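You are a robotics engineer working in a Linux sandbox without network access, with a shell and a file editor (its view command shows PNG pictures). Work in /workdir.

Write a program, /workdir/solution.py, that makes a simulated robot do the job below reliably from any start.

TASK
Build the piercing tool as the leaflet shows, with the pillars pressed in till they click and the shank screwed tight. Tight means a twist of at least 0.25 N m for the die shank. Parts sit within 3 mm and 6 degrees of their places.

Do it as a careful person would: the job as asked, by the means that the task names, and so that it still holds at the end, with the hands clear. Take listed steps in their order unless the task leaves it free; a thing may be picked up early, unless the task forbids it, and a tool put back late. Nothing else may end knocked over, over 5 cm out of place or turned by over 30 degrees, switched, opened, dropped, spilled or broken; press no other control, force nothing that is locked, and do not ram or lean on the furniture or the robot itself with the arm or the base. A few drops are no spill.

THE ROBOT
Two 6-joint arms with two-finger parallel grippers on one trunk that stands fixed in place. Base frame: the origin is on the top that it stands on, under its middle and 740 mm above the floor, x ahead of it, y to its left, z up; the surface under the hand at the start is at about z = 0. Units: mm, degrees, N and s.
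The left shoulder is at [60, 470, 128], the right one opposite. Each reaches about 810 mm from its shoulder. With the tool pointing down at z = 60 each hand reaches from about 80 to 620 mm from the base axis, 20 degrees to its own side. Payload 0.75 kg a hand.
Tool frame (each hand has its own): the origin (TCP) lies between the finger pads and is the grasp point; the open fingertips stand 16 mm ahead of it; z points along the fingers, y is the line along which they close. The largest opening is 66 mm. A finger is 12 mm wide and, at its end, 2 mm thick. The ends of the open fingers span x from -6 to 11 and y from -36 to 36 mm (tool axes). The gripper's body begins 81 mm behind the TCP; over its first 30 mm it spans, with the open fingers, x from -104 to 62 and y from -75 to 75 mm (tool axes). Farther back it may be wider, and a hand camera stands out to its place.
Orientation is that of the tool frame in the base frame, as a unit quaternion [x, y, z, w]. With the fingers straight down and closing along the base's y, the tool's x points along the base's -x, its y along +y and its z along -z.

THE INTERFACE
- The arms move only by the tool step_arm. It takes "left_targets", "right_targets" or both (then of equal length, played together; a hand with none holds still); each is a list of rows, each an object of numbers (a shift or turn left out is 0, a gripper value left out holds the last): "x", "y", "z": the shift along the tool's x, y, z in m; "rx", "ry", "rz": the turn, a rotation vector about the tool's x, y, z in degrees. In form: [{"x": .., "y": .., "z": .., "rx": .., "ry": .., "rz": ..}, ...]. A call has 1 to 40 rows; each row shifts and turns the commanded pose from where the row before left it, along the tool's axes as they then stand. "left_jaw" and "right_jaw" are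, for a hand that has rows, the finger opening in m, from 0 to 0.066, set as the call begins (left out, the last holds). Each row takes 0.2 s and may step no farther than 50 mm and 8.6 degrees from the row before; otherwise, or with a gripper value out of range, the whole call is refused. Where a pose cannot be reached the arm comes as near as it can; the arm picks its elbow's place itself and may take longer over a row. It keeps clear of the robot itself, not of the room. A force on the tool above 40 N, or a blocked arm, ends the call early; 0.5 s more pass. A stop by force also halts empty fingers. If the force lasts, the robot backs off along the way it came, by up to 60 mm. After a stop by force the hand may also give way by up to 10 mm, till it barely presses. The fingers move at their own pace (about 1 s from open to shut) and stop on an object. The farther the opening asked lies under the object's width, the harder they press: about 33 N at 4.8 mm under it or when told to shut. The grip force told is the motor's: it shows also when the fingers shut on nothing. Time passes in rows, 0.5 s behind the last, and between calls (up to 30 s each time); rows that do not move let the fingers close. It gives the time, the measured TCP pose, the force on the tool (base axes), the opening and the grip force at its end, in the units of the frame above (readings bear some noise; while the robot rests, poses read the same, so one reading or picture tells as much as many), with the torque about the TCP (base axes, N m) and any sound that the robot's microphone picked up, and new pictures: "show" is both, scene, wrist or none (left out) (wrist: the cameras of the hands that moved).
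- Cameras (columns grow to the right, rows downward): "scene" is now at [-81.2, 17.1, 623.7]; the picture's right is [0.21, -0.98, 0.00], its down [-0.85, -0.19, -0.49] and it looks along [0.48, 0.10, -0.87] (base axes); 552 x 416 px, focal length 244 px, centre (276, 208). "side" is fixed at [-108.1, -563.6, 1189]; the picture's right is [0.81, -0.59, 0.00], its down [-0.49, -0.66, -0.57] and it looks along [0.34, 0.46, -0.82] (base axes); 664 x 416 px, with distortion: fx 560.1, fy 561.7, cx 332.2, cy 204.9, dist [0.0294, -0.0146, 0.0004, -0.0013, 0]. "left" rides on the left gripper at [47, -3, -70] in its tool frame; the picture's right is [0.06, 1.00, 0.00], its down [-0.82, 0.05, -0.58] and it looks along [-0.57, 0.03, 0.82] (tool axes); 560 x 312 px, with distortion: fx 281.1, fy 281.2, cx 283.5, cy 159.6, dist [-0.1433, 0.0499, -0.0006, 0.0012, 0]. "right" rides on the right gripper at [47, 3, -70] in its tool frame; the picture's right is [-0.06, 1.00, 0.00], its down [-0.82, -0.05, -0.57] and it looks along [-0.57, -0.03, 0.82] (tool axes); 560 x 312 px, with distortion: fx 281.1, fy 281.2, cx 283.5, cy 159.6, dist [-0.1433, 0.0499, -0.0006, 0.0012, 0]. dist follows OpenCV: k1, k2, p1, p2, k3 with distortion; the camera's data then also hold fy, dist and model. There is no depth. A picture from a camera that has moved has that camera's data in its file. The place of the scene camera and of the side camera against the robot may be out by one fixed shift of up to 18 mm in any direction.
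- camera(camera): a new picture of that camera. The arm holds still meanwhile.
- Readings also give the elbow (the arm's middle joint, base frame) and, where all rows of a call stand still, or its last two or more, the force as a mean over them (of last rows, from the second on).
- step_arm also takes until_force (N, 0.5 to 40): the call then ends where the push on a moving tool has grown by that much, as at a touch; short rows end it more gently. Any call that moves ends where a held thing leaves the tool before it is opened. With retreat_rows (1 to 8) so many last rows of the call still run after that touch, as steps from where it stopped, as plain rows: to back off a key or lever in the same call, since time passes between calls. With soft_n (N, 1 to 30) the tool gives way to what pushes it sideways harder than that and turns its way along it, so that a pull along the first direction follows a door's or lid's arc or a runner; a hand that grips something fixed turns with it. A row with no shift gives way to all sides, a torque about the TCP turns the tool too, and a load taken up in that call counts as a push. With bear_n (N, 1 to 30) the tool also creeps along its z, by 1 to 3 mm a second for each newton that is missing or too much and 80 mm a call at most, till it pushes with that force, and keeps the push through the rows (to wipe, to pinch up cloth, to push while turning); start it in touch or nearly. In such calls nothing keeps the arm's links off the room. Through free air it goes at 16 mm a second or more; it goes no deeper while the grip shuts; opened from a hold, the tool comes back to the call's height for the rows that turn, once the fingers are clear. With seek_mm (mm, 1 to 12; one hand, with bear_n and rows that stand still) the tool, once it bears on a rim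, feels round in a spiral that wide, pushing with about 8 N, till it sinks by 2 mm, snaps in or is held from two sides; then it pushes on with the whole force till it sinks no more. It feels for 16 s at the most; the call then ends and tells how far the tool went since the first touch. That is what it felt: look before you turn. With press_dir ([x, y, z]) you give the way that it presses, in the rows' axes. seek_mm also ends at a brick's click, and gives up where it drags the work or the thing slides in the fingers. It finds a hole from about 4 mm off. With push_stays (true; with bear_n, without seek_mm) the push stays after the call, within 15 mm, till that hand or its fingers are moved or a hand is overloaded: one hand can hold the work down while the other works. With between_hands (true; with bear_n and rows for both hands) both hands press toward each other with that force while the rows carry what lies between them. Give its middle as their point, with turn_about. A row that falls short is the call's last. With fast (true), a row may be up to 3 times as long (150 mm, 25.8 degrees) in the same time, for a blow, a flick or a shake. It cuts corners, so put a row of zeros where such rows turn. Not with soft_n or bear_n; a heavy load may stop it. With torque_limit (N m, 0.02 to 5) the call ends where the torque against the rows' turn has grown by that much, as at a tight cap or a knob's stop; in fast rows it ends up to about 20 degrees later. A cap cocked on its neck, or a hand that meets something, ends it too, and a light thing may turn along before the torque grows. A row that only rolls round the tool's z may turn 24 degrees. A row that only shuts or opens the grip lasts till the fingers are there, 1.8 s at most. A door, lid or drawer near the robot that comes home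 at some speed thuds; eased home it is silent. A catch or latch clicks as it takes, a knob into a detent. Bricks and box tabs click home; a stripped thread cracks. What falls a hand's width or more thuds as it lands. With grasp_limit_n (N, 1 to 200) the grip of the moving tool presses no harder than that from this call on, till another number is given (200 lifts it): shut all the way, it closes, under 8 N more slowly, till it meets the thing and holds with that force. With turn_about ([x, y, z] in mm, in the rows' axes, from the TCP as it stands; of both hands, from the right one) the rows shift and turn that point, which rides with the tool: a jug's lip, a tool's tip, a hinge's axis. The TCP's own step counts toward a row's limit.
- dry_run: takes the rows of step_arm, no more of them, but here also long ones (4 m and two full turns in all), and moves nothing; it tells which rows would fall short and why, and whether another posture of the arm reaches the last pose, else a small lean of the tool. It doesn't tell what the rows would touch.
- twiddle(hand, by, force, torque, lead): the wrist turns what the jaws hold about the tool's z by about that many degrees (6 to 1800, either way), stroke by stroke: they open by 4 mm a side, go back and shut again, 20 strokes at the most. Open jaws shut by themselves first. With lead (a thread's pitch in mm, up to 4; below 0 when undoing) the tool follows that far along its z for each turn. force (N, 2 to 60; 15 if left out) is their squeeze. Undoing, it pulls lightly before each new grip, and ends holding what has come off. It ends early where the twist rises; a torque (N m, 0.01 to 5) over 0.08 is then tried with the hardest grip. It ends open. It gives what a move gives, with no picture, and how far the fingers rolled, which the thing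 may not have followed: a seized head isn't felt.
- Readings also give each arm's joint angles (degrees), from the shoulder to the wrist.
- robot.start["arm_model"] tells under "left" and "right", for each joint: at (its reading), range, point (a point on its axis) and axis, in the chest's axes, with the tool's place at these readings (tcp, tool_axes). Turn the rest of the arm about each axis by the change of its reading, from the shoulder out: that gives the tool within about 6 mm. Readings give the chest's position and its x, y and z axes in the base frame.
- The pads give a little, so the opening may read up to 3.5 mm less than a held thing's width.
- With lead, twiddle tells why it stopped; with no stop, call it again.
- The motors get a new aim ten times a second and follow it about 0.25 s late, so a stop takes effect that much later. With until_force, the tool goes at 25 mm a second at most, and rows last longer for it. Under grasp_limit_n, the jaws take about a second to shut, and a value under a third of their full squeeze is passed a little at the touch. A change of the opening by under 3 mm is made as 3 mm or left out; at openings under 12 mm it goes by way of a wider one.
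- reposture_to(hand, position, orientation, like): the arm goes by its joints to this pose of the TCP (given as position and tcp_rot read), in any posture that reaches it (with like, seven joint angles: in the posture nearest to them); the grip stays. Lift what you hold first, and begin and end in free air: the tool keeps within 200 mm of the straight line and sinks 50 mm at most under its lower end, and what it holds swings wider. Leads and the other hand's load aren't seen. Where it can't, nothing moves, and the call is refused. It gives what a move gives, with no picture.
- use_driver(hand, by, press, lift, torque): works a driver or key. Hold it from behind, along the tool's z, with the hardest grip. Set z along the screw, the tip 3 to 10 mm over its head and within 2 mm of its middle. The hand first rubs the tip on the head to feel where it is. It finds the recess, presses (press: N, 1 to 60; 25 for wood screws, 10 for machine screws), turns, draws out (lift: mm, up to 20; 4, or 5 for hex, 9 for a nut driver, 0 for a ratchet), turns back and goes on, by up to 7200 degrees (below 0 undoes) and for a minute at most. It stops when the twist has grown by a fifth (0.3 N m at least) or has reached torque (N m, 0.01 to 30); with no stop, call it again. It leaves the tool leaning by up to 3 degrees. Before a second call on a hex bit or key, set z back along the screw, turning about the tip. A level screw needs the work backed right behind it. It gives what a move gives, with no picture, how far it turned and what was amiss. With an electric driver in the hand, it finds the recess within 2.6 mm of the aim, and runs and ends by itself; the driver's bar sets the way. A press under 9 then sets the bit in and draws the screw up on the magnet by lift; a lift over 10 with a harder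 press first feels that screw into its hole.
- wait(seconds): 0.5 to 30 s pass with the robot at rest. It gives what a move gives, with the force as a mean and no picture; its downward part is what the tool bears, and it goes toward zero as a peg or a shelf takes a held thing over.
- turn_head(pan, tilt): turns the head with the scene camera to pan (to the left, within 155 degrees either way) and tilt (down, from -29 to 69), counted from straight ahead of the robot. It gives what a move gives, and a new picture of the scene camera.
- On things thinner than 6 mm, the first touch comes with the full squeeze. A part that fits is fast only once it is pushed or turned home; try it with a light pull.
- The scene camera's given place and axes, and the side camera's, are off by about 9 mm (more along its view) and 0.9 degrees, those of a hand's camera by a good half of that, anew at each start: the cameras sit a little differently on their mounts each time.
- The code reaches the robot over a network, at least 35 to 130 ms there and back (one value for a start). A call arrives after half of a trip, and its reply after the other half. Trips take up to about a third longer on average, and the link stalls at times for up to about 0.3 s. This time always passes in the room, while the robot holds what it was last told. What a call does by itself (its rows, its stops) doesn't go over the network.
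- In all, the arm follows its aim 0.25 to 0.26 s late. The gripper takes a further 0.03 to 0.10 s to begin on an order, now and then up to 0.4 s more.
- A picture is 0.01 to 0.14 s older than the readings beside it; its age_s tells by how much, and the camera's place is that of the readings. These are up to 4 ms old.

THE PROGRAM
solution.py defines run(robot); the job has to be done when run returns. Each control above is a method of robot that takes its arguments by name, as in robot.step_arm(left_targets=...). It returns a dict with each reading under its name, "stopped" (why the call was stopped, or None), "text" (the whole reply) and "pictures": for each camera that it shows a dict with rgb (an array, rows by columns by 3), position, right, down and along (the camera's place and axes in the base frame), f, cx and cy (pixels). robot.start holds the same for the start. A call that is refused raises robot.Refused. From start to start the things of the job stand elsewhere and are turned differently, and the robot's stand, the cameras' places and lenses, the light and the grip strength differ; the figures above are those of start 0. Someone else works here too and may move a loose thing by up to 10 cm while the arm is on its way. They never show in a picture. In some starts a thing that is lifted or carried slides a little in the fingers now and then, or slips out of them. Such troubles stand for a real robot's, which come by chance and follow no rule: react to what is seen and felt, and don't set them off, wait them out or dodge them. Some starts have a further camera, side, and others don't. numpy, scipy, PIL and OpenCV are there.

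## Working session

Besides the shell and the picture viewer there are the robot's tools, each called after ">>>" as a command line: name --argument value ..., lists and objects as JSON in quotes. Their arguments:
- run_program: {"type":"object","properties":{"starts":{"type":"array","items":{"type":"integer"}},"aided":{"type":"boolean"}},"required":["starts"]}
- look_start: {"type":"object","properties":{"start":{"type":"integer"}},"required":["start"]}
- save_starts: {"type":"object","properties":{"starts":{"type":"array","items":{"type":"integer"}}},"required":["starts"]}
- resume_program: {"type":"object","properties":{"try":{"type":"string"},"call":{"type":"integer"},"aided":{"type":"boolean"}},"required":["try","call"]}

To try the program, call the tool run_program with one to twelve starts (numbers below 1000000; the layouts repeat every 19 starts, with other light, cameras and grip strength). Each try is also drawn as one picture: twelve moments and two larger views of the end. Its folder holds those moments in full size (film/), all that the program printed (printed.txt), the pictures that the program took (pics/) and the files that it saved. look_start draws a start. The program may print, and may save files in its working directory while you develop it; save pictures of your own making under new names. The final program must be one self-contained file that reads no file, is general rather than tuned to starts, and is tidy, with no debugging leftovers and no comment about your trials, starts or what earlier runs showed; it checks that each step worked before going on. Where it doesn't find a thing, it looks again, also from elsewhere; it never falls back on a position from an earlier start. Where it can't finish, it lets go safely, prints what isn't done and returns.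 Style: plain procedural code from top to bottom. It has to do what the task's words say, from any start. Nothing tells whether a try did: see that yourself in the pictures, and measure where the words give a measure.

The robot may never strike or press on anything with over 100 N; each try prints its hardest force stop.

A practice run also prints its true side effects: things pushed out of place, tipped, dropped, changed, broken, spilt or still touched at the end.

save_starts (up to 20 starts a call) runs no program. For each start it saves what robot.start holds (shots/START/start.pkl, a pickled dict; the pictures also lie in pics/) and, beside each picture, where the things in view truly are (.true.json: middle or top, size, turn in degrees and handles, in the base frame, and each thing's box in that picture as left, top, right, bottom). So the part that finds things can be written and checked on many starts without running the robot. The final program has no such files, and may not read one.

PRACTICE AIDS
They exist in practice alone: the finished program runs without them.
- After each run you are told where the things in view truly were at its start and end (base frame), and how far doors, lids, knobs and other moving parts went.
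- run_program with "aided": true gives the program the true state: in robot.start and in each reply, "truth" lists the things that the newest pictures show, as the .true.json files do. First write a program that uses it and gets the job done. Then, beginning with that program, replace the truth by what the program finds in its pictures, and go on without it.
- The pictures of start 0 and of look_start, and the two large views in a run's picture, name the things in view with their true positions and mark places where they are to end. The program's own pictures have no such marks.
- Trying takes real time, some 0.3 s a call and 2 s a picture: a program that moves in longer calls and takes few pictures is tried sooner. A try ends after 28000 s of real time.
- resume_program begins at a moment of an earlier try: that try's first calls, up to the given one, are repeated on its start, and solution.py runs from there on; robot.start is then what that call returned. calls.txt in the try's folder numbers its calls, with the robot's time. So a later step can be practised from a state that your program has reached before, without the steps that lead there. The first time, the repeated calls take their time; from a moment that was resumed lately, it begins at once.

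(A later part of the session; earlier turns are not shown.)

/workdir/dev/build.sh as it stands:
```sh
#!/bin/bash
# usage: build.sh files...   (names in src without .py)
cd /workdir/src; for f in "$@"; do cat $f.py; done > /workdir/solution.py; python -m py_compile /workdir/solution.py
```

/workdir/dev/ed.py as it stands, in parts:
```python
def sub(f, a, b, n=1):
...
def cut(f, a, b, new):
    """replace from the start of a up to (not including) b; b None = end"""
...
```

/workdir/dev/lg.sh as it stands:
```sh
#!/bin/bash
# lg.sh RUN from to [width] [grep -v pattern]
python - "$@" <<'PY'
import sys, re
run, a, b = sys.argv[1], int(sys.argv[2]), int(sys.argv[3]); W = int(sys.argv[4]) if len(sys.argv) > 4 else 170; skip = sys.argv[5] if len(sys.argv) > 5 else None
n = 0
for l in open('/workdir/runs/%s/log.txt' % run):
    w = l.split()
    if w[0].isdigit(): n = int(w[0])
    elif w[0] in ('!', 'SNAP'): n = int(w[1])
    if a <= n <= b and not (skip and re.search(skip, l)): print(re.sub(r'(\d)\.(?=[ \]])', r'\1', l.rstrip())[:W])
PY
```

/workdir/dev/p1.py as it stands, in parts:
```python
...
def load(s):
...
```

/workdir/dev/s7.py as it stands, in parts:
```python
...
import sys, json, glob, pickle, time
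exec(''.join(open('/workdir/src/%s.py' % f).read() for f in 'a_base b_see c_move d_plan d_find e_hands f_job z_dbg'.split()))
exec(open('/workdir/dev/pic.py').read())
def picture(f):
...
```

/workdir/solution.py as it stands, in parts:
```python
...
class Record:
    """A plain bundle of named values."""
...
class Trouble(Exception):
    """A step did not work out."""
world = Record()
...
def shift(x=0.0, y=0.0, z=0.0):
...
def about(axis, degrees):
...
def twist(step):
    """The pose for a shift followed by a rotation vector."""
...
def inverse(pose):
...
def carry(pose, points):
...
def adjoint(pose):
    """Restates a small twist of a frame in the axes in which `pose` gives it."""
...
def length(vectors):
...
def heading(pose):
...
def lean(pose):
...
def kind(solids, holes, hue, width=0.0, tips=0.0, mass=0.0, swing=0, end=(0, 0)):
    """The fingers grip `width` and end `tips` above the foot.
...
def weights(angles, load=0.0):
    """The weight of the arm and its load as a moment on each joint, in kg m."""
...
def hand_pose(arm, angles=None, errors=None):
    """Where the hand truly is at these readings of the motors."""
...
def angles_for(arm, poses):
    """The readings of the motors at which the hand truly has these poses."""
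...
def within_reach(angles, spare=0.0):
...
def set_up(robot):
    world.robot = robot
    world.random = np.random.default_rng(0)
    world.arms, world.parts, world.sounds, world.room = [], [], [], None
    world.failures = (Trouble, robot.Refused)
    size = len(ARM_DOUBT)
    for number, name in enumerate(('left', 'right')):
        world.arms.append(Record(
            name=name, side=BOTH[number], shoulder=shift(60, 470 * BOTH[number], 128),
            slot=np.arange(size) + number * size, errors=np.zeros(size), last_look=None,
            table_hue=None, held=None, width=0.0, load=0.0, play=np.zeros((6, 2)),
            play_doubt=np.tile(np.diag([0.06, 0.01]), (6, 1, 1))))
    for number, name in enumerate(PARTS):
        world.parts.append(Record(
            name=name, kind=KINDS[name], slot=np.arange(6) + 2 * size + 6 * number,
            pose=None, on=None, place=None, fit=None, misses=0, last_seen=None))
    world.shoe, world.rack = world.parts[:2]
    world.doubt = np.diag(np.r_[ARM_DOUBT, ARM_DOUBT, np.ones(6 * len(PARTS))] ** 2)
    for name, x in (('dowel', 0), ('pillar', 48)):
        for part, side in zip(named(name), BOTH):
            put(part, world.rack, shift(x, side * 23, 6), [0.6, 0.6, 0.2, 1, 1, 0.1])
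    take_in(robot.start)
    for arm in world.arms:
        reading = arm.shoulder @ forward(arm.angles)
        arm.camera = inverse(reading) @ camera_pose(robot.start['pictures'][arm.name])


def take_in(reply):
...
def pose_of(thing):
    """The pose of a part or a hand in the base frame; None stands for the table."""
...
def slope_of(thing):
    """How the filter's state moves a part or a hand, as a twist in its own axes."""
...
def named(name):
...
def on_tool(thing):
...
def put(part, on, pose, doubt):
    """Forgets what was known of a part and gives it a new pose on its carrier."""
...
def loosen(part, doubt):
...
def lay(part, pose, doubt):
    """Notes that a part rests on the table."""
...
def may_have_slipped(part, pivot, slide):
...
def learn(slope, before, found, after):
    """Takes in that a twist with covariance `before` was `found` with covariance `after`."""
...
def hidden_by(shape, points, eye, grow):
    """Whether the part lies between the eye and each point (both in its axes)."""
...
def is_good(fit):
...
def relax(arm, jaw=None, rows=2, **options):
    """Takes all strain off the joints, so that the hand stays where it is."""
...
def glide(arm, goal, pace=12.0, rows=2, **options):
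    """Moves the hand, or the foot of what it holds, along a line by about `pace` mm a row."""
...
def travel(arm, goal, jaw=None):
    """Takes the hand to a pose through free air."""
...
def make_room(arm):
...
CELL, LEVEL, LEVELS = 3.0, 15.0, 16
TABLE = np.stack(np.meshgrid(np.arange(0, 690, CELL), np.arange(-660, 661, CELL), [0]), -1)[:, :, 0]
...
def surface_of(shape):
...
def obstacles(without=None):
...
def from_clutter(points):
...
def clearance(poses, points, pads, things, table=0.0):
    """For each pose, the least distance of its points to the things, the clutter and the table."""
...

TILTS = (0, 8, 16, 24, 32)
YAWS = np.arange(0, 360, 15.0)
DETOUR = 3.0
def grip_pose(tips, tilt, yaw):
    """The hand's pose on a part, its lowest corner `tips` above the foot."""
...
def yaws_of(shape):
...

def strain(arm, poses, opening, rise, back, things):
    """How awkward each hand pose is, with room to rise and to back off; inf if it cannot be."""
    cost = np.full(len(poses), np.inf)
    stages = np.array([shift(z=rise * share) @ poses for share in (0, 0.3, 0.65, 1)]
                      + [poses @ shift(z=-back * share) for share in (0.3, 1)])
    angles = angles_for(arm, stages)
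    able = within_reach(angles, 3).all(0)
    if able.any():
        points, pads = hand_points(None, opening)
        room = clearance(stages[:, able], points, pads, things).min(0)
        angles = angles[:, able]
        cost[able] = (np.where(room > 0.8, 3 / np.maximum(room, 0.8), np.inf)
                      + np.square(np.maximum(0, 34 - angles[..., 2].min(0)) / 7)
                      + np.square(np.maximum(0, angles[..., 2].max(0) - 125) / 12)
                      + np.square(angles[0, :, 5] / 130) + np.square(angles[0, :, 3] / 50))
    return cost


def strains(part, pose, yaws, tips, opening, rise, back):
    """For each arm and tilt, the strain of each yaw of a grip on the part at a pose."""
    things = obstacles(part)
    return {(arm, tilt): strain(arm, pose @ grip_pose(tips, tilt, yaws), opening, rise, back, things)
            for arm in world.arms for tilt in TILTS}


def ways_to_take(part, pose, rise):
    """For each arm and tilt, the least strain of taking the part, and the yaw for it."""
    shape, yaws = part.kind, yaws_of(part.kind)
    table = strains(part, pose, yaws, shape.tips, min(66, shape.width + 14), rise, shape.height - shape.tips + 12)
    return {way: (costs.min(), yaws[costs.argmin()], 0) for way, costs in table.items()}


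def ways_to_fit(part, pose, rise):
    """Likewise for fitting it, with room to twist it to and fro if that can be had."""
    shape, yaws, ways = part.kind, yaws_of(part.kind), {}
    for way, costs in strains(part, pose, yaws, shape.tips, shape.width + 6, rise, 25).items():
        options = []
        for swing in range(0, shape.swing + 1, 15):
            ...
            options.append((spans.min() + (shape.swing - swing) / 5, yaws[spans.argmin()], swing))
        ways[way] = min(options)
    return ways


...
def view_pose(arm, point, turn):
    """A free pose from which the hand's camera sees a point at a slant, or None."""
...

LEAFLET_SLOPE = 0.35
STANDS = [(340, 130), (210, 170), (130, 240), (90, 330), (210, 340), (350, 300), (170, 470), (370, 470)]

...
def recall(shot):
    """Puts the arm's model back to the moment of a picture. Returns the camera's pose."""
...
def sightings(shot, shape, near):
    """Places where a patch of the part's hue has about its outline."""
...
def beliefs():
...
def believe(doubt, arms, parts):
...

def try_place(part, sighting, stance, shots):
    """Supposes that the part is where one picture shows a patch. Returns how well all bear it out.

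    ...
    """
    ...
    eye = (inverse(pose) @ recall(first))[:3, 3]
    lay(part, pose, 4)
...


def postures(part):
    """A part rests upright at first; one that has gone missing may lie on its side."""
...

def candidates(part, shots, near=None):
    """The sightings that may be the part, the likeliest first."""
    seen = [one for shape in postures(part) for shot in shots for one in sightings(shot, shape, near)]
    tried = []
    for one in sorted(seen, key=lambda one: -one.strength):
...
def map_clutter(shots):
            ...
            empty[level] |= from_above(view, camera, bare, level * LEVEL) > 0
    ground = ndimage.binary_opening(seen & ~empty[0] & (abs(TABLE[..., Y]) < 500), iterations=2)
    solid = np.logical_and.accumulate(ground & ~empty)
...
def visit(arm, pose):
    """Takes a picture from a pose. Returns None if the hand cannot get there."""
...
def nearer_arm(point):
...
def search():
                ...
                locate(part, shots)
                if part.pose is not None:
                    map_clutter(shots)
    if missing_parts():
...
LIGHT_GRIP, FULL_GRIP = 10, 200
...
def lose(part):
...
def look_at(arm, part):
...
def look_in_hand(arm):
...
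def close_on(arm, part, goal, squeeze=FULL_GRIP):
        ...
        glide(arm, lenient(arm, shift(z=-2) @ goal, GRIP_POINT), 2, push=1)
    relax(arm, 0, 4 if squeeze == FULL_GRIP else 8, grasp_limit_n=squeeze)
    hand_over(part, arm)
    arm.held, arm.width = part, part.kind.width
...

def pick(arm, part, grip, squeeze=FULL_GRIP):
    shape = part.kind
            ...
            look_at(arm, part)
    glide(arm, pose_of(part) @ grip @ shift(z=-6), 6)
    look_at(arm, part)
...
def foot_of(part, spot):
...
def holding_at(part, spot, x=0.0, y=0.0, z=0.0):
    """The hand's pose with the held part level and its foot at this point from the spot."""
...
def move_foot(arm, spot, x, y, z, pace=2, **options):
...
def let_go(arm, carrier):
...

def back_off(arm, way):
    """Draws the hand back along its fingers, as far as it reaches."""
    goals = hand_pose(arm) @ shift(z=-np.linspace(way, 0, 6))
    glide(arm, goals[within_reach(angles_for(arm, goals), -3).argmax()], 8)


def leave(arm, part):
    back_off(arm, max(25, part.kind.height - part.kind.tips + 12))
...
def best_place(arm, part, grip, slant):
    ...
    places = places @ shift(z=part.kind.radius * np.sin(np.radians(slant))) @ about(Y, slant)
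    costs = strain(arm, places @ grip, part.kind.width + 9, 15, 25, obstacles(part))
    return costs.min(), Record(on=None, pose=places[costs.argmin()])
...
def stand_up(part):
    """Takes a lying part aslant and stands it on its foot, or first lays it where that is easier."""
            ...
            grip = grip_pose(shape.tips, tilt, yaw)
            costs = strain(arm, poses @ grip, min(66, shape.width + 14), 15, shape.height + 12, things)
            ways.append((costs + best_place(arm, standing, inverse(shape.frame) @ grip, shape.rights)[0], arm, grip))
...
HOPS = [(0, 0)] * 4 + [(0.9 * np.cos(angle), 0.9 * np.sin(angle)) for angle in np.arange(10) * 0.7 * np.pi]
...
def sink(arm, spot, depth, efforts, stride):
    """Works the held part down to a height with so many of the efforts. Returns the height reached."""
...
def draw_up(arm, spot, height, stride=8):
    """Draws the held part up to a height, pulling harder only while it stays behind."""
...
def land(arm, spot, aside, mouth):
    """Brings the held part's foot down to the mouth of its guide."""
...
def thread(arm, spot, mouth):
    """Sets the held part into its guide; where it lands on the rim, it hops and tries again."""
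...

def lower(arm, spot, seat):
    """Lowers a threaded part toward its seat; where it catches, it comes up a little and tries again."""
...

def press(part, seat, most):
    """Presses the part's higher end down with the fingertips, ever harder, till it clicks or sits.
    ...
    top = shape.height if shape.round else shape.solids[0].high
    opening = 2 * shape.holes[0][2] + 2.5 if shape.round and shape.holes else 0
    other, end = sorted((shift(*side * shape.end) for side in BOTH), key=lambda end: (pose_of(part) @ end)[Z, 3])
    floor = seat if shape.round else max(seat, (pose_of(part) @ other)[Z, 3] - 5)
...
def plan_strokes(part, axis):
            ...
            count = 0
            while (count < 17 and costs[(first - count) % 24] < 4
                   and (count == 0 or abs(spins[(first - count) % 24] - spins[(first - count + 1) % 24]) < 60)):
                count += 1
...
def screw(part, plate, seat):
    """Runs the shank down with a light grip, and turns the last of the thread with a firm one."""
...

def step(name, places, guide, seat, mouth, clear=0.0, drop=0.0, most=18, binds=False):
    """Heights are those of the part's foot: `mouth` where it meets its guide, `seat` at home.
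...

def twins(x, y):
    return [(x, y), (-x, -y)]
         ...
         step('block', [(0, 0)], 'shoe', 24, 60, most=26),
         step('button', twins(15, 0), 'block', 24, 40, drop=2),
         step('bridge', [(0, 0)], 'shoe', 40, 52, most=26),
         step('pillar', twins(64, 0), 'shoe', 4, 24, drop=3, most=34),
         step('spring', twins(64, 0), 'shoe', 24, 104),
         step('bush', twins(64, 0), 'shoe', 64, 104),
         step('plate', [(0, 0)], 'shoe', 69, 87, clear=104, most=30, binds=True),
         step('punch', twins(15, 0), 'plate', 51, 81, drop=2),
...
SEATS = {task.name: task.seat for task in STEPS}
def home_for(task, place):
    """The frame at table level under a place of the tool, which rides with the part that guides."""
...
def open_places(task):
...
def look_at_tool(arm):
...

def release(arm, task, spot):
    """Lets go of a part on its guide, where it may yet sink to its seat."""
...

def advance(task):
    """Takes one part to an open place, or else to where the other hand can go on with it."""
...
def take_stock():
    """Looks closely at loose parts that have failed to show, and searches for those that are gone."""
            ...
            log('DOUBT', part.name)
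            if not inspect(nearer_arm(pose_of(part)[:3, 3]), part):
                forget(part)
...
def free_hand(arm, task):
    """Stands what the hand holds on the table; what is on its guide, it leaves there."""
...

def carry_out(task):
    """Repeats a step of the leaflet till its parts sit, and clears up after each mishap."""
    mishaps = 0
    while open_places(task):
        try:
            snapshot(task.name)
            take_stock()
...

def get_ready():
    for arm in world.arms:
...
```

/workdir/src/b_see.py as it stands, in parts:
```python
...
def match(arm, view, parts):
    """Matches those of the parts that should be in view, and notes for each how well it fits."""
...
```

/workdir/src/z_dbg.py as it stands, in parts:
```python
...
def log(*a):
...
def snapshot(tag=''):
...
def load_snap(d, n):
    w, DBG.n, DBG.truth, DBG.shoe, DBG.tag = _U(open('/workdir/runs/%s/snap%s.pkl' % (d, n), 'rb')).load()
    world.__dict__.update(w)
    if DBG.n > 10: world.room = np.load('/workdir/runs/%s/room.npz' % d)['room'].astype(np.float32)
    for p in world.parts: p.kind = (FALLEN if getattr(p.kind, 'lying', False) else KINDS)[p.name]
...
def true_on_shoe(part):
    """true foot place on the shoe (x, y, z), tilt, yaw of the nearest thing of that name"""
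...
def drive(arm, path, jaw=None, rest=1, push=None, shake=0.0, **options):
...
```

```bash
cd /workdir; for a in "112 114 121" "112 394 400" "118 447 453"; do set -- $a; dev/lg.sh 025_start$1 $2 $3 170 | sed 's/ shoe:.*//; s/ rack:.*//' | cut -c1-150; echo; done
```

```text
114 l n5 [375 429 24] miss [0.6 -1.4 -0.1] F [-1 0 0] w 65.9
115 LOOK l [0.3 -0.3 -0.2 0 -0.1 -0.1] block:0.88/1.4/1.1
116 l n5 [375 430 17] miss [0.5 -0.1 -1.2] F [1 -0 0] w 65.9
118 l n6 [376 430 31] miss [1.6 -0.6 0.7] F [0 0 1] w 50.0 push -1.0
119 LOOK l [0 -0.1 -0 -0 0 0] err [676.1 210.5 -0] z 2 tilt 0/0.3 yaw 61.0/60.6 block:0.86/7.2/4.0
TROUBLE the block does not come free
120 l n4 [376 431 39] miss [0.2 0.8 0.5] F [1 0 -8] w 50.0 push -1.0
121 LOOK l [-0 -0 0 -0 0 0] err [678 210.7 -0.4] z 11 tilt 0/0.1 yaw 61.0/60.6 block:0.87/1.0/0.2

394 LOOK l [-0.1 0.2 -0.2 0 -0.1 -0.1]
395 l n4 [263 230 31] miss [0.2 -0.2 -0.4] F [1 -1 1] w 43.9
397 l n6 [264 229 45] miss [2.2 -0.5 1.9] F [0 0 0] w 29.0 push -1.0
398 LOOK l [0 0 -0.1 0 -0 -0] err [219.1 263.6 2.8] z 1 tilt 0/2.5
TROUBLE the spring does not come free
399 l n4 [266 226 56] miss [1.6 -0.5 2.6] F [-3 1 -0] w 29.0 push -1.0
400 LOOK l [0.1 0 -0 -0 0 0] err [215.3 259.6 -0.2] z 11 tilt 2/1.0

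447 LOOK l [0 0.1 0.1 -0 0 -0] bush:0.73/1.1/0.3
448 l n5 [486 0 24] miss [-0.2 0.3 -1.1] F [-6 -1 -0] w 38.9
450 l n6 [487 -0 40] miss [1.1 0.2 2.7] F [2 0 -2] w 23.2 push -1.0
451 LOOK l [-0 -0 0 -0 -0 -0] err [-146.8 -263.7 0.6] z 5 tilt 0/0.4
TROUBLE the bush does not come free
452 l n4 [488 -1 51] miss [1 0.4 2.6] F [1 0 -2] w 23.2 push -1.0
453 LOOK l [-0 0 -0.1 0 -0 -0] err [-148.5 -266.1 0.6] z 16 tilt 1/1.2
```

```bash
cd /workdir; ls runs/025_start108 | grep -v "^o0\|^snap"; dev/lg.sh 025_start108 160 203 170 | sed 's/ shoe:.*//; s/ rack:.*//; s/ w [0-9.]*//' | cut -c1-130 | grep -v "LOOK . \[[^]]*\]$" | grep  "err\|press" | tail -22; python - <<'E'
import pickle,glob
for d in sorted(glob.glob('/workdir/runs/025_start*')):
    L=pickle.load(open(d+'/log.pkl','rb'))
    T=[e['r']['truth'] for e in L if e['r'].get('truth')][-1]
    print(d[-3:], len(T), [(t['name'][-6:],t['tilt']) for t in T if t['tilt']>1])
E
```

```text
calls.txt
film
film.png
log.pkl
log.txt
pics
printed.txt
room.npz
solution.py
start.pkl
161 l n2 miss [0.2 0.2 1.6] F [4 -1 2] push 1.0 foot [-14.5 -0.3 35.5] err [0.1 -0.5 0.5] z 35 tilt 3/1.0
162 l n2 miss [0.2 0 0.6] F [1 0 0] push 2.5 foot [-14.6 -0.2 34.6] err [-0.1 -0.4 0.6] z 34 tilt 3/0.8
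163 l n11 miss [-0.2 -0.1 -0.7] F [-3 0 1] push 2.5 foot [-14.4 0.2 33.3] err [0.1 0.1 0.3] z 33 tilt 2/0.6
164 LOOK l [0 0.2 -0.4 0.1 -0 -0] err [0.3 0.1 0.8] z 33 tilt 2/1.3
165 LOOK l [0 -0 -0.1 0 0 -0] err [0.5 0 0.9] z 33 tilt 2/1.8
166 l n3 miss [0.2 0.3 4] F [2 -1 2] push 1.0 foot [-14.1 -0.3 33.9] err [0.2 -0.4 0.9] z 33 tilt 2/1.1
167 l n2 miss [0.3 0.3 1.5] F [2 -0 5] push 2.5 foot [-14.2 -0.5 33.9] err [0.2 -0.5 0.9] z 33 tilt 1/0.9
168 l n11 miss [-0 -0.1 0.5] F [-2 -0 2] push 2.5 foot [-14.5 -0.1 32.9] err [0 -0.2 0.9] z 32 tilt 1/0.6
169 LOOK l [0 0.1 0.7 -0 -0 0] err [0.1 -0.2 0.2] z 32 tilt 1/1.2
170 l n2 miss [-0.1 0.1 1.4] F [4 0 8] push 4.0 foot [-14.5 0.1 32.1] err [0.1 -0.1 0.1] z 32 tilt 1/0.8
171 l n11 miss [-1.3 0.2 -0.5] F [-2 -2 5] push 4.0 foot [-13.6 0.9 30.1] err [1.2 -0.1 0.1] z 30 tilt 0/0.2
172 LOOK l [-0.2 0.1 -0.3 0 0 -0] err [1.2 -0.2 0.5] z 30 tilt 0/0.2
173 l n3 miss [-1 0.3 4] F [-8 -1 4] push 1.0 foot [-13.6 0.7 30.5] err [1.2 -0.3 0.5] z 30 tilt 0/0.4
174 l n2 miss [-1 0.3 1.5] F [-5 -1 4] push 2.5 foot [-13.6 0.7 30.5] err [1.1 -0.3 0.5] z 30 tilt 1/0.5
175 l n11 miss [-0.1 -0 0.2] F [-5 0 4] push 2.5 foot [-14.4 0.1 29.2] err [0.1 -0 0.2] z 29 tilt 1/1.0
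176 LOOK l [-0.3 0 0.1 -0 0 0] err [0.1 -0.2 0.1] z 29 tilt 1/1.2
177 l n2 miss [0.1 0 1.5] F [2 1 8] push 4.0 foot [-14.6 -0 29.1] err [0 -0.2 0.1] z 29 tilt 1/0.9
178 l n11 miss [-0.8 -0.5 -0.2] F [-4 -1 5] push 4.0 foot [-14.3 0.8 27.4] err [0.5 -0.1 0.4] z 27 tilt 0/0.4
179 LOOK l [0.4 0.2 -0.1 0 0 -0.1] err [0.9 -0 0.5] z 27 tilt 0/0.1
seat button [0.07 0.05 27.28] err [0.6 -0.6 0.2] z 27 tilt 0/1.9
pressed []
seat button [-0.11 -0.27 25.3] err [0.4 -0.3 0.2] z 24 tilt 6/2.6
107 16 [('button', 2)]
108 16 [('button', 6)]
109 16 []
110 16 []
111 16 []
112 16 []
113 16 []
114 16 []
115 16 []
116 16 []
117 16 []
118 16 []
```

```bash
cd /workdir; dev/lg.sh 025_start108 180 203 170 | sed 's/ w [0-9.]*//' | cut -c1-130 | grep -v "LOOK" | tail -22; python - <<'E'
import pickle,glob
L=pickle.load(open('/workdir/runs/025_start108/log.pkl','rb'))
last=None
for e in L:
    T=e['r'].get('truth')
    if T and e['n']>178:
        b=[(t['name'][-6:],t['centre'],t['foot_top_z'],t['tilt']) for t in T if t['name'] in ('die button','die block') and t['centre'][2]>20]
        if b!=last: print(e['n'],b)
        last=b
E
python dev/mont.py 025_start108 m 2 250,100,600,360 200 202
```

```text
181 l n5 [409 34 83] miss [0.4 0.3 0.8] F [1 1 -2]
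182 l n24 [355 35 80] miss [0.8 0.5 1.2] F [1 1 1]
184 l n30 [416 84 81] miss [1.3 -0.4 0.8] F [1 -0 1]
seat button [0.07 0.05 27.28] err [0.6 -0.6 0.2] z 27 tilt 0/1.9
186 l n11 [412 26 85] miss [-0.9 0.5 0.9] F [-5 0 -0]
188 l n5 [412 25 71] miss [0.5 -0.3 -0.1] F [1 0 0]
189 l n5 [411 25 66] miss [-1.2 -1 -2] F [0 0 5] push 1.0
190 l n5 [411 25 65] miss [-0.4 -0.9 2.4] F [1 -0 9] push 1.0
191 l n5 [412 25 64] miss [-0.1 0 2.3] F [2 -2 13] push 5.0
192 l n5 [412 25 64] miss [-0.1 0 2.3] F [2 -3 14] push 9.0
193 l n5 [412 26 64] miss [-0.4 0 1.8] F [3 -2 16] push 13.0
194 l n4 [412 25 63] miss [-0.5 -0.2 1.4] F [2 -2 19] push 17.0
195 l n4 [411 25 63] miss [-0.5 -0.3 0.9] F [4 -1 20] push 17.0
196 l n4 [411 25 63] miss [-0.6 -0.4 0.8] F [4 -0 19] push 17.0
198 l n6 [411 25 84] miss [-0.5 -0.5 0.2] F [-1 0 -2]
pressed []
199 l n21 [354 37 77] miss [-0.5 -0.2 -0.4] F [1 1 1]
201 l n30 [416 84 78] miss [1 -1 -0.1] F [1 -0 1]
seat button [-0.11 -0.27 25.3] err [0.4 -0.3 0.2] z 24 tilt 6/2.6
SNAP 202 button
==== button right 0 0.8 relay t 440.2
203 l n23 [319 431 262] miss [-0.8 0.9 1.7] F [2 -0 1]
179 [(' block', [409.0, 41.0, 32.0], [24.0, 40.0], 0), ('button', [404.0, 27.0, 38.0], [27.0, 49.0], 0)]
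190 [(' block', [409.0, 41.0, 32.0], [24.0, 40.0], 0), ('button', [404.0, 27.0, 38.0], [26.0, 49.0], 3)]
191 [(' block', [409.0, 41.0, 32.0], [24.0, 40.0], 0), ('button', [405.0, 27.0, 37.0], [26.0, 49.0], 5)]
192 [(' block', [409.0, 41.0, 32.0], [24.0, 40.0], 0), ('button', [405.0, 27.0, 37.0], [25.0, 49.0], 5)]
193 [(' block', [409.0, 41.0, 32.0], [24.0, 40.0], 0), ('button', [405.0, 27.0, 37.0], [25.0, 49.0], 6)]
195 [(' block', [409.0, 41.0, 32.0], [24.0, 40.0], 0), ('button', [405.0, 27.0, 36.0], [24.0, 48.0], 6)]
212 [(' block', [409.0, 41.0, 32.0], [24.0, 40.0], 0), ('button', [471.0, -197.0, 23.0], [12.0, 34.0], 0), ('button', [405.0, 27.0, 36.0], [24.0, 48.0], 6)]
213 [(' block', [409.0, 41.0, 32.0], [24.0, 40.0], 0), ('button', [471.0, -197.0, 24.0], [13.0, 35.0], 0), ('button', [405.0, 27.0, 36.0], [24.0, 48.0], 6)]
215 [(' block', [409.0, 41.0, 32.0], [24.0, 40.0], 0), ('button', [304.0, -3.0, 25.0], [14.0, 36.0], 0), ('button', [405.0, 27.0, 36.0], [24.0, 48.0], 6)]
217 [(' block', [409.0, 41.0, 32.0], [24.0, 40.0], 0), ('button', [304.0, -3.0, 24.0], [13.0, 36.0], 0), ('button', [405.0, 27.0, 36.0], [24.0, 48.0], 6)]
218 [(' block', [409.0, 41.0, 32.0], [24.0, 40.0], 0), ('button', [405.0, 27.0, 36.0], [24.0, 48.0], 6)]
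232 [(' block', [409.0, 41.0, 32.0], [24.0, 40.0], 0), ('button', [305.0, -4.0, 26.0], [14.0, 37.0], 0), ('button', [405.0, 27.0, 36.0], [24.0, 48.0], 6)]
233 [(' block', [409.0, 41.0, 32.0], [24.0, 40.0], 0), ('button', [305.0, -4.0, 26.0], [15.0, 37.0], 0), ('button', [405.0, 27.0, 36.0], [24.0, 48.0], 6)]
234 [(' block', [409.0, 41.0, 32.0], [24.0, 40.0], 0), ('button', [415.0, 55.0, 66.0], [55.0, 77.0], 1), ('button', [405.0, 27.0, 36.0], [24.0, 48.0], 6)]
235 [(' block', [409.0, 41.0, 32.0], [24.0, 40.0], 0), ('button', [414.0, 55.0, 66.0], [54.0, 77.0], 1), ('button', [405.0, 27.0, 36.0], [24.0, 48.0], 6)]
236 [(' block', [409.0, 41.0, 32.0], [24.0, 40.0], 0), ('button', [413.0, 56.0, 58.0], [47.0, 69.0], 1), ('button', [405.0, 27.0, 36.0], [24.0, 48.0], 6)]
238 [(' block', [409.0, 41.0, 32.0], [24.0, 40.0], 0), ('button', [412.0, 54.0, 57.0], [46.0, 68.0], 1), ('button', [405.0, 27.0, 36.0], [24.0, 48.0], 6)]
239 [(' block', [409.0, 41.0, 32.0], [24.0, 40.0], 0), ('button', [412.0, 55.0, 55.0], [44.0, 66.0], 1), ('button', [405.0, 27.0, 36.0], [24.0, 48.0], 6)]
240 [(' block', [409.0, 41.0, 32.0], [24.0, 40.0], 0), ('button', [412.0, 55.0, 53.0], [42.0, 64.0], 1), ('button', [405.0, 27.0, 36.0], [24.0, 48.0], 6)]
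241 [(' block', [409.0, 41.0, 32.0], [24.0, 40.0], 0), ('button', [414.0, 55.0, 51.0], [39.0, 62.0], 1), ('button', [405.0, 27.0, 36.0], [24.0, 48.0], 6)]
242 [(' block', [409.0, 41.0, 32.0], [24.0, 40.0], 0), ('button', [415.0, 55.0, 50.0], [38.0, 61.0], 1), ('button', [405.0, 27.0, 36.0], [24.0, 48.0], 6)]
245 [(' block', [409.0, 41.0, 32.0], [24.0, 40.0], 0), ('button', [414.0, 54.0, 50.0], [38.0, 61.0], 1), ('button', [405.0, 27.0, 36.0], [24.0, 48.0], 6)]
248 [(' block', [409.0, 41.0, 32.0], [24.0, 40.0], 0), ('button', [414.0, 56.0, 50.0], [38.0, 61.0], 1), ('button', [405.0, 27.0, 36.0], [24.0, 48.0], 6)]
249 [(' block', [409.0, 41.0, 32.0], [24.0, 40.0], 0), ('button', [413.0, 56.0, 48.0], [36.0, 59.0], 2), ('button', [405.0, 27.0, 36.0], [24.0, 48.0], 6)]
251 [(' block', [409.0, 41.0, 32.0], [24.0, 40.0], 0), ('button', [413.0, 55.0, 47.0], [36.0, 58.0], 1), ('button', [405.0, 27.0, 36.0], [24.0, 48.0], 6)]
253 [(' block', [409.0, 41.0, 32.0], [24.0, 40.0], 0), ('button', [413.0, 55.0, 46.0], [35.0, 57.0], 1), ('button', [405.0, 27.0, 36.0], [24.0, 48.0], 6)]
254 [(' block', [409.0, 41.0, 32.0], [24.0, 40.0], 0), ('button', [413.0, 55.0, 41.0], [30.0, 52.0], 1), ('button', [405.0, 27.0, 36.0], [24.0, 48.0], 6)]
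257 [(' block', [409.0, 41.0, 32.0], [24.0, 40.0], 0), ('button', [413.0, 55.0, 37.0], [26.0, 48.0], 1), ('button', [405.0, 27.0, 36.0], [24.0, 48.0], 6)]
258 [(' block', [409.0, 41.0, 32.0], [24.0, 40.0], 0), ('button', [413.0, 56.0, 35.0], [24.0, 46.0], 0), ('button', [405.0, 27.0, 36.0], [24.0, 48.0], 6)]
```

View /workdir/v/m.png

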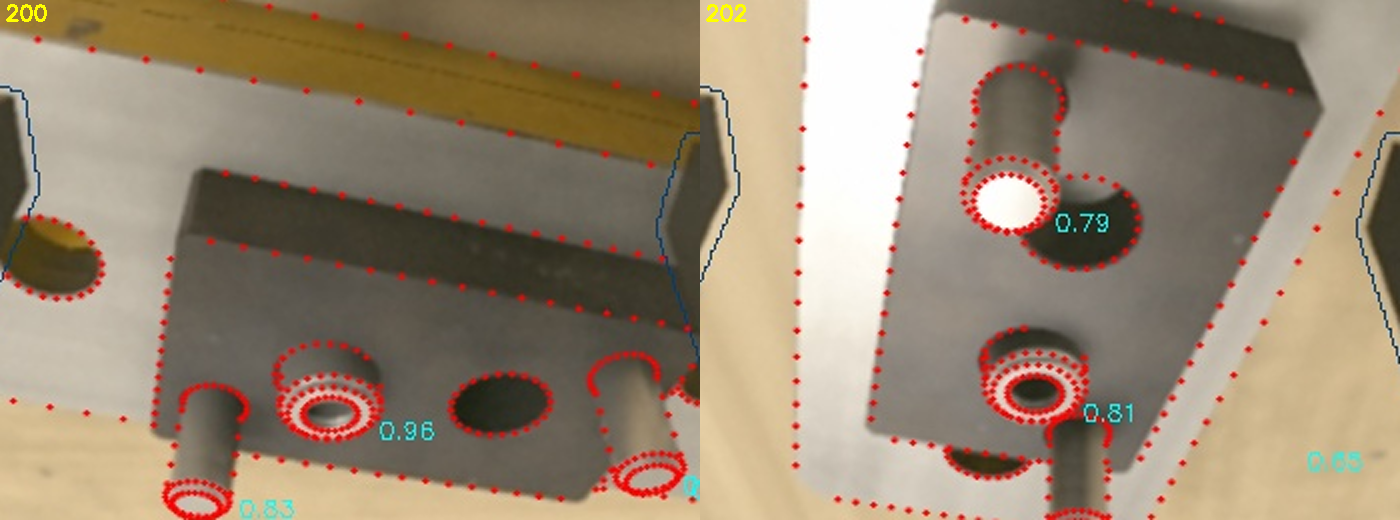

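```bash
cd /workdir; python - <<'E'
import glob,re,numpy as np,collections
S={'dowel':10,'block':24,'button':24,'bridge':40,'pillar':4,'spring':24,'bush':64,'plate':69,'punch':51,'shank':89}
D=collections.defaultdict(list)
for d in glob.glob('/workdir/runs/02[135]_start*/log.txt'):
    for l in open(d):
        m=re.match(r'seat (\w+) \[([^\]]*)\] err .* z (\d+) tilt (\d+)/([\d.]+)',l)
        if m:
            k=m.group(1); f=[float(x) for x in m.group(2).split()]
            if int(m.group(3))==S[k] and int(m.group(4))<=1: D[k].append((f[2]-S[k],float(m.group(5)),np.hypot(*f[:2])))
for k,v in D.items():
    v=np.array(v); print(k,len(v),'z',np.percentile(v[:,0],[5,50,90,97,100]).round(2),'tilt',np.percentile(v[:,1],[50,90,97,100]).round(1),'xy',np.percentile(v[:,2],[50,90,100]).round(1))
E
```

```text
dowel 71 z [-7.35  0.22  0.45  0.51 15.73] tilt [0.4 1.3 6.8 9.4] xy [0.1 0.4 0.8]
block 23 z [-0.17 -0.05  0.09  0.14  0.19] tilt [0.4 0.7 0.7 0.7] xy [0.4 0.5 0.8]
button 39 z [0.09 0.25 0.49 0.59 0.76] tilt [1.4 2.  2.4 2.5] xy [0.2 0.4 0.5]
bridge 22 z [0.31 0.53 0.62 0.74 0.9 ] tilt [0.7 0.9 0.9 1. ] xy [0.4 0.8 1.2]
pillar 22 z [0.13 0.41 0.92 0.97 1.05] tilt [0.2 0.3 0.4 0.5] xy [0.2 0.3 0.3]
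spring 44 z [-0.04  0.21  0.46  0.56  0.83] tilt [0.8 1.1 1.2 1.2] xy [0.4 0.7 0.8]
bush 44 z [0.31 0.54 0.79 0.87 1.07] tilt [0.6 1.1 1.1 1.5] xy [0.2 0.4 0.5]
plate 37 z [0.25 0.72 1.9  2.22 2.34] tilt [ 0.6  1.4  8.  11. ] xy [0.4 0.8 2.5]
punch 34 z [-1.43 -0.3  -0.07 -0.06 -0.05] tilt [0.6 0.9 1.  1. ] xy [0.1 0.1 0.2]
shank 9 z [0.19 0.29 0.46 0.5  0.51] tilt [0.2 0.3 0.4 0.5] xy [0.2 0.4 0.7]
```

```bash
cd /workdir; cp -r src src_bak3; cat dev/ed.py; cat > dev/e1.py <<'E'
exec(open('/workdir/dev/ed.py').read())
A,B,C,P,F,H,J=('/workdir/src/%s.py'%n for n in 'a_base b_see c_move d_plan d_find e_hands f_job'.split())
sub(A,"world.arms, world.parts, world.sounds, world.room = [], [], [], None","world.arms, world.parts, world.sounds, world.room, world.mishaps = [], [], [], None, 0")
# ---- plan
sub(P,"""TILTS = (0, 8, 16, 24, 32)
""","""TILTS, ODD_TILTS = (0, 8, 16, 24, 32), (40, 48)
HEAVY = 1.13   # kg m on the shoulder, which stalls at not much more
""")
sub(P,'''def strain(arm, poses, opening, rise, back, things):
    """How awkward each hand pose is, with room to rise and to back off; inf if it cannot be."""''','''def strain(arm, poses, load, opening, rise, back, things):
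    """How awkward each hand pose is, with room to rise and to back off; inf if it cannot be."""''')
sub(P,"""                      + np.square(angles[0, :, 5] / 130)""","""                      + np.square(np.maximum(0, weights(angles[0], load)[:, 1] - HEAVY) / 0.05)
                      + np.square(angles[0, :, 5] / 130)""")
cut(P,"def strains(","def ways_to_take",'''def strains(part, pose, yaws, tips, opening, rise, back):
    """For each arm and tilt, the strain of each yaw of a grip on the part at a pose.

    After a mishap odder grips come into question too, and chance has a say among them all.
    """
    things, tilts = obstacles(part), TILTS + ODD_TILTS * (world.mishaps > 0)
    return {(arm, tilt): world.mishaps * world.random.random()
            + strain(arm, pose @ grip_pose(tips, tilt, yaws), part.kind.mass, opening, rise, back, things)
            for arm in world.arms for tilt in tilts}


''')
cut(P,"def ways_to_fit(","        options = []",'''def out_of_sight(part, arm, pose, grips):
    """For each grip, whether something else hides the part's foot from the hand's camera."""
    eyes = (pose @ grips @ arm.camera)[:, :3, 3]
    return np.any([hidden_by(shape, carry(inverse(place), eyes), (inverse(place) @ pose)[:3, 3], 3)
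                   for shape, place in obstacles(part)], 0)


def ways_to_fit(part, pose, rise):
    """Likewise for fitting it in plain sight, with room to twist it to and fro if that can be had."""
    shape, yaws, ways = part.kind, yaws_of(part.kind), {}
    for (arm, tilt), costs in strains(part, pose, yaws, shape.tips, shape.width + 6, rise, 25).items():
        costs += 3 * out_of_sight(part, arm, shift(z=rise - 6) @ pose, grip_pose(shape.tips, tilt, yaws))
''')
sub(P,"        ways[way] = min(options)","        ways[arm, tilt] = min(options)")
# ---- find
sub(F,'''def candidates(part, shots, near=None):
    """The sightings that may be the part, the likeliest first."""
    seen = [one for shape in postures(part) for shot in shots for one in sightings(shot, shape, near)]
''','''def could_be_at(part, place):
    """A part that has gone missing is sought where the table is known to be free."""
    if part.last_seen is None:
        return True
    mapped = abs(place[Y]) < MAPPED - 20 or length(place - part.last_seen[:3, 3]) < 130
    return mapped and from_clutter(place) > 0


def candidates(part, shots, near=None):
    """The sightings that may be the part, the likeliest first."""
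    seen = [one for shape in postures(part) for shot in shots for one in sightings(shot, shape, near)
            if could_be_at(part, one.place)]
''')
sub(F,"LEAFLET_SLOPE = 0.35\n","LEAFLET_SLOPE, MAPPED = 0.35, 500\n")
sub(F,"(abs(TABLE[..., Y]) < 500)","(abs(TABLE[..., Y]) < MAPPED)")
sub(F,"                if part.pose is not None:\n","                if part.pose is not None and part.last_seen is None:\n")
cut(F,"def try_place(","def postures",'''def matches(part, shots):
    """Matches the part in each picture. Returns the fits of those that show it."""
    fits = []
    for shot in shots:
        recall(shot)
        match(shot.arm, shot.view, [part])
        fits += [part.fit] * (part.fit is not None)
    return fits


def agreement(fits):
    return sum(fit.share * fit.count for fit in fits) / (sum(fit.count for fit in fits) + 15)


def try_place(part, sighting, stance, shots):
    """Supposes that the part is where one picture shows a patch. Returns how well all bear it out.

    `stance` turns the part on that patch; if it also raises it, the part rests on something else.
    """
    part.kind, first, propped = sighting.shape, sighting.shot, stance[Z, 3] > 0
    pose = shift(*sighting.place) @ about(Z, sighting.yaw) @ stance @ shift(x=-part.kind.middle[X])
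    eye = (inverse(pose) @ recall(first))[:3, 3]
    lay(part, pose, 4)
    part.pose = pose
    loosen(part, [100, 100, 8 * propped, 6 * propped * (not part.kind.lying), 6 * propped, 0])
    slope = slope_of(part) - adjoint(inverse(pose) @ hand_pose(first.arm)) @ slope_of(first.arm)
    slope = np.linalg.svd(eye[None])[2][1:] @ slope[:3]
    learn(slope, slope @ world.doubt @ slope.T, np.zeros(2), (9 if propped else 4) ** 2 * np.eye(2))
    fits = matches(part, [first])
    if not (is_good(part.fit) and part.fit.share > 0.5):
        return 0.0 if part.fit is None else min(part.fit.share, 0.5) / 2
    fits += matches(part, [shot for shot in shots if shot is not first])
    score = agreement(fits)
    if part.last_seen is not None:
        room = clearance(pose_of(part)[None], surface_of(part.kind), 0, obstacles(part))[0]
        score -= 0.15 * (from_clutter(pose_of(part)[:3, 3]) < CELL) + 0.3 * (room < -4) + 0.03 * propped
    return score if sum(map(is_good, fits)) > 1 else min(score, 0.5)


''')
# ---- hands
sub(H,"    relax(arm, 0, 4 if squeeze == FULL_GRIP else 8, grasp_limit_n=squeeze)\n","""    if squeeze == FULL_GRIP:
        relax(arm, 0, 4, grasp_limit_n=squeeze)
    else:
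        drive(arm, [arm.angles] * 8, 0, push=1, grasp_limit_n=squeeze)
""")
cut(H,"def pick(","    glide(arm, pose_of(part) @ grip @ shift(z=-6), 6)",'''def backed(arm, pose, way, spare):
    """A hand pose drawn back along the fingers by `way`, or as far as the arm reaches."""
    poses = pose @ shift(z=-np.linspace(way, 0, 12))
    return poses[within_reach(angles_for(arm, poses), spare).argmax()]


def pick(arm, part, grip, squeeze=FULL_GRIP):
    shape = part.kind
    make_room(arm)
    for gap, spread in ((45, 40), (14, 14)):
        travel(arm, backed(arm, pose_of(part) @ grip, shape.height - shape.tips + gap, 2), min(66, shape.width + spread))
        look_at(arm, part)
''')
cut(H,"def back_off(","def leave",'''def back_off(arm, way):
    glide(arm, backed(arm, hand_pose(arm), way, -3), 8)


''')
sub(H,"costs = strain(arm, places @ grip, part.kind.width + 9,","costs = strain(arm, places @ grip, part.kind.mass, part.kind.width + 9,")
sub(H,"costs = strain(arm, poses @ grip, min(66,","costs = strain(arm, poses @ grip, shape.mass, min(66,")
cut(H,"def lower(","def press(",'''def set_on(arm, spot, mouth, seat):
    """Sets a part that binds on its guide, and lets it sink as far as it goes easily."""
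    for hop in HOPS[2:8]:
        land(arm, spot, hop, mouth)
        if sink(arm, spot, seat, 2, 3) < mouth - 2:
            return


def lower(arm, spot, seat):
    """Lowers a threaded part toward its seat; where it catches, it comes up a little and tries again."""
    part = arm.held
    for hop in HOPS[2:8]:
        stride = 10 if foot_of(part, spot)[Z] > seat + 20 else 4
        height = sink(arm, spot, seat, 7, stride)
        if height < seat + 2:
            return
        draw_up(arm, spot, height + 2.5)
        may_have_slipped(part, 1.5, 0.5)
        look_in_hand(arm)
        move_foot(arm, spot, *hop, height + 2)
    sink(arm, spot, seat, 2, 4)


def pass_through(arm, spot, guide, below):
    """Leans the held punch in its guide till its tip finds the hole in the part below."""
    part, home = arm.held, spot.on
    pivot = foot_of(guide, home)[Z] + guide.kind.solids[0].high / 2
    for hop in HOPS[2:]:
        holes = carry(inverse(pose_of(home)) @ pose_of(below), np.array(below.kind.holes)[:, [0, 1, 3]])
        x, y, mouth = holes[length(holes[:, :2]).argmin()]
        turn = np.degrees([0.75 * y + hop[Y], -0.75 * x - hop[X], 0]) / (pivot - mouth)
        turn = twist(np.r_[0, 0, 0, turn / max(1, length(turn) / 4.5)])
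        spot.pose = shift(z=pivot) @ turn @ shift(z=-pivot) @ about(Z, heading(spot.pose))
        move_foot(arm, spot, 0, 0, foot_of(part, spot)[Z])
        sink(arm, spot, mouth + 3, 7, 10)
        if sink(arm, spot, mouth - 3.5, 3, 3) < mouth - 1.8:
            return
        draw_up(arm, spot, mouth + 2)
        may_have_slipped(part, 1.5, 0.3)
        look_in_hand(arm)


def inspect(arm, part):
    """Looks at a part till it has shown from two sides. Returns the pictures and how often it showed."""
    shots, seen = [], 0
    for turn in (45, -45, 0, 90, -90):
        shot = seen < 2 and visit(arm, view_pose(arm, carry(pose_of(part), [(0, 0, 0.7 * part.kind.height)])[0], turn))
        if shot:
            shots.append(shot)
            seen += is_good(part.fit)
    return shots, seen


''')
sub(H,"def press(part, seat, most):","def press(part, seat, most, opening):")
sub(H,"    opening = 2 * shape.holes[0][2] + 2.5 if shape.round and shape.holes else 0\n","")
sub(H,"costs[(first - count) % 24] < 4\n","costs[(first - count) % 24] < 4 + world.mishaps\n")
# ---- job
cut(J,"def step(","def twins",'''def step(name, places, guide, seat, mouth, clear=0.0, drop=0.0, most=18, spread=0.0):
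    """Heights are those of the part's foot: `mouth` where it meets its guide, `seat` at home.

    `clear` is the height of anything taller that it has to pass. Where the fingers cannot
    follow all the way, they let go `drop` above the seat. It may be pressed with `most` N,
    the fingers `spread` apart.
    """
    return Record(name=name, places=places, guide=guide, seat=seat, mouth=mouth,
                  clear=max(clear, mouth), drop=drop, most=most, spread=spread)


''')
sub(J,"24, 40, drop=2),","24, 40, drop=2, most=26, spread=6.5),")
sub(J,"'shoe', 24, 104),","'shoe', 24, 104, spread=23),")
sub(J,"'shoe', 64, 104),","'shoe', 64, 104, spread=21.3),")
sub(J,", most=30, binds=True)",", most=30)")
cut(J,"def release(","def advance",'''def rest_on(part, home, pose, doubt, slant):
    """Notes that a part is on its guide, within `doubt` of the height of this pose."""
    put(part, home.on, home.pose @ pose, [0.4, 0.4, doubt, slant, slant, 0.5])


def release(arm, task, spot):
    """Lets go of a part on its guide, where it may yet sink to its seat."""
    part, height = arm.held, foot_of(arm.held, spot)[Z]
    fall = max(height - task.seat, 0) if part.name != 'shank' else 0
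    let_go(arm, spot.on.on)
    rest_on(part, spot.on, spot.pose @ shift(z=max(height - fall / 2, task.seat)), 1.2 + fall / 3, 2.5)
    leave(arm, part)


def is_seated(task, part, home, slack=1.8):
    foot, slant = foot_of(part, home), lean(inverse(pose_of(home)) @ pose_of(part))
    high = foot[Z] - task.seat + length(part.kind.end) * np.radians(slant)
    return length(foot[:2]) < 2.4 and slant < 4.5 and -2.5 < high < slack


def reconsider(task, part, home, shots):
    """Keeps what the pictures bear out best: the part as believed, at its seat, or higher on its guide."""
    before, options = beliefs(), []
    turn = about(Z, 180 * round(heading(inverse(pose_of(home)) @ pose_of(part)) / 180))
    span = task.mouth - task.seat
    for guess in (None, (0, 0.6, 0.8), (span / 4, span / 4, 2), (3 * span / 4, span / 4, 2)):
        believe(*before)
        if guess is not None:
            rest_on(part, home, turn @ shift(z=task.seat + guess[0]), *guess[1:])
            matches(part, shots[::-1])
        fits = matches(part, shots)
        options.append((agreement(fits), any(map(is_good, fits)), beliefs()))
        log('  guess', guess, options[-1][:2], foot_of(part, home), lean(pose_of(part)))
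    _, seen, best = max(options, key=lambda option: option[0])
    believe(*best)
    take_in(world.reply)
    if not seen:
        lose(part)


def check_on_guide(arm, task, part, home):
    """Finds out how far a part has gone down its guide, and returns its height."""
    shots, seen = inspect(arm, part)
    if seen < 2 or len(shots) > 2 or not is_seated(task, part, home):
        reconsider(task, part, home, shots)
    part.misses = 0
    log('seat', part.name, foot_of(part, home), true_on_shoe(part))
    return foot_of(part, home)[Z]


def make_sure(arm, task, part, home):
    """Checks that a part sits, and presses it home if it does not or if it has yet to click."""
    clicked = part.name != 'pillar' or 'snap' in world.sounds and 'pop' not in world.sounds
    lowest, idle = np.inf, 0
    while True:
        height = check_on_guide(arm, task, part, home)
        idle += height > lowest - 0.5
        lowest = min(lowest, height)
        if clicked and is_seated(task, part, home, 1.1 if part.kind.round and not idle else 1.8):
            return
        if idle == 2 or height > task.mouth + (2 if part.name == 'plate' else -3):
            raise Trouble(f'the {part.name} does not sit')
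        arm = press(part, pose_of(home)[Z, 3] + task.seat, task.most, task.spread)
        log('pressed', world.sounds)
        clicked = clicked or 'snap' in world.sounds


def insert(arm, task, spot):
    if task.name == 'plate':
        set_on(arm, spot, task.mouth, task.seat)
    else:
        thread(arm, spot, task.mouth)
        log('threaded')
        if task.name == 'punch':
            pass_through(arm, spot, spot.on.on, named('bridge')[0])
        else:
            lower(arm, spot, task.seat + task.drop)
    release(arm, task, spot)


def fit(arm, task, spot):
    """Puts the held part in its place. Should it leave the fingers over its guide, it is sought there."""
    part, home = arm.held, spot.on
    travel(arm, holding_at(part, spot, z=task.clear + 14))
    look_at_tool(arm)
    world.sounds.clear()
    try:
        insert(arm, task, spot)
    except Trouble:
        if part.pose is not None:
            raise
        rest_on(part, home, spot.pose @ shift(z=task.seat + task.drop), 3, 2.5)
        free_hand(arm, task)
    if part.name == 'shank':
        check_on_guide(arm, task, part, home)
    else:
        make_sure(arm, task, part, home)
        part.place = home.place


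def screw_down(task, part):
    home = home_for(task, task.places[0])
    snapshot('screw')
    try:
        arm = screw(part, home.on, task.seat - SEATS[task.guide])
    finally:
        if part.pose is None:
            rest_on(part, home, shift(z=task.seat + 3), 3, 1)
    check_on_guide(arm, task, part, home)
    if not is_seated(task, part, home):
        raise Trouble('the shank does not sit')
    part.place = home.place


''')
sub(J,"            if not inspect(nearer_arm(pose_of(part)[:3, 3]), part):","            if not inspect(nearer_arm(pose_of(part)[:3, 3]), part)[1]:")
cut(J,"def carry_out(","def get_ready",'''def fill_place(task):
    """Goes on with a step of the leaflet till one more part sits, and clears up after each mishap."""
    world.mishaps, places = 0, open_places(task)
    while open_places(task) == places:
        try:
            snapshot(task.name)
            take_stock()
            shank = named('shank')[0]
            fallen = [part for part in named(task.name) if part.kind.lying]
            if fallen:
                stand_up(fallen[0])
            elif on_tool(shank) and pose_of(shank)[Z, 3] < task.mouth - 3:
                screw_down(task, shank)
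            else:
                advance(task)
        except world.failures as trouble:
            log('TROUBLE', trouble)
            for arm in world.arms:
                free_hand(arm, task)
            world.mishaps += 1
            if world.mishaps > 6:
                raise


''')
sub(J,"            carry_out(task)\n","            while open_places(task):\n                fill_place(task)\n")
sub('/workdir/src/z_dbg.py',"    world.__dict__.update(w)\n","    world.mishaps = 0; world.__dict__.update(w)\n")
E
python dev/e1.py && dev/build.sh a_base b_see c_move d_plan d_find e_hands f_job z_dbg t1; grep -n "binds\|carry_out" solution.py; python -m pyflakes solution.py 2>/dev/null | head
```

```text
def sub(f, a, b, n=1):
    s = open('/workdir/src/' + f).read(); assert s.count(a) >= 1, (f, a); open('/workdir/src/' + f, 'w').write(s.replace(a, b) if n == 0 else s.replace(a, b, n))
def cut(f, a, b, new):
    """replace from the start of a up to (not including) b; b None = end"""
    s = open('/workdir/src/' + f).read(); i = s.index(a); j = len(s) if b is None else s.index(b, i + 1)
    open('/workdir/src/' + f, 'w').write(s[:i] + new + s[j:])
110:    Where the part binds, it is freed by a twist by `swing` or by a push at either `end`.
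791:    `shake` swings the wrist's aim round by so many degrees, which frees a part that binds.
1563:# Ever greater efforts on a part that binds: the push, and whether to twist or rock it too.
1785:def step(name, places, guide, seat, mouth, clear=0.0, drop=0.0, most=18, binds=False):
1790:    A part that `binds` is only set on its guide by hand, and then pressed home.
1793:                  clear=max(clear, mouth), drop=drop, most=most, binds=binds)
1807:         step('plate', [(0, 0)], 'shoe', 69, 87, clear=104, most=30, binds=True),
1891:        if idle == 2 or height > task.mouth + (2 if task.binds else -3):
1903:    if task.binds:
1980:def carry_out(task):
2017:            carry_out(task)Traceback (most recent call last):
  File "/workdir/dev/e1.py", line 3, in <module>
    sub(A,"world.arms, world.parts, world.sounds, world.room = [], [], [], None","world.arms, world.parts, world.sounds, world.room, world.mishaps = [], [], [], None, 0")
    ~~~^^^^^^^^^^^^^^^^^^^^^^^^^^^^^^^^^^^^^^^^^^^^^^^^^^^^^^^^^^^^^^^^^^^^^^^^^^^^^^^^^^^^^^^^^^^^^^^^^^^^^^^^^^^^^^^^^^^^^^^^^^^^^^^^^^^^^^^^^^^^^^^^^^^^^^^^^^^^^^^^^^^
  File "<string>", line 2, in sub
FileNotFoundError: [Errno 2] No such file or directory: '/workdir/src//workdir/src/a_base.py'
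```

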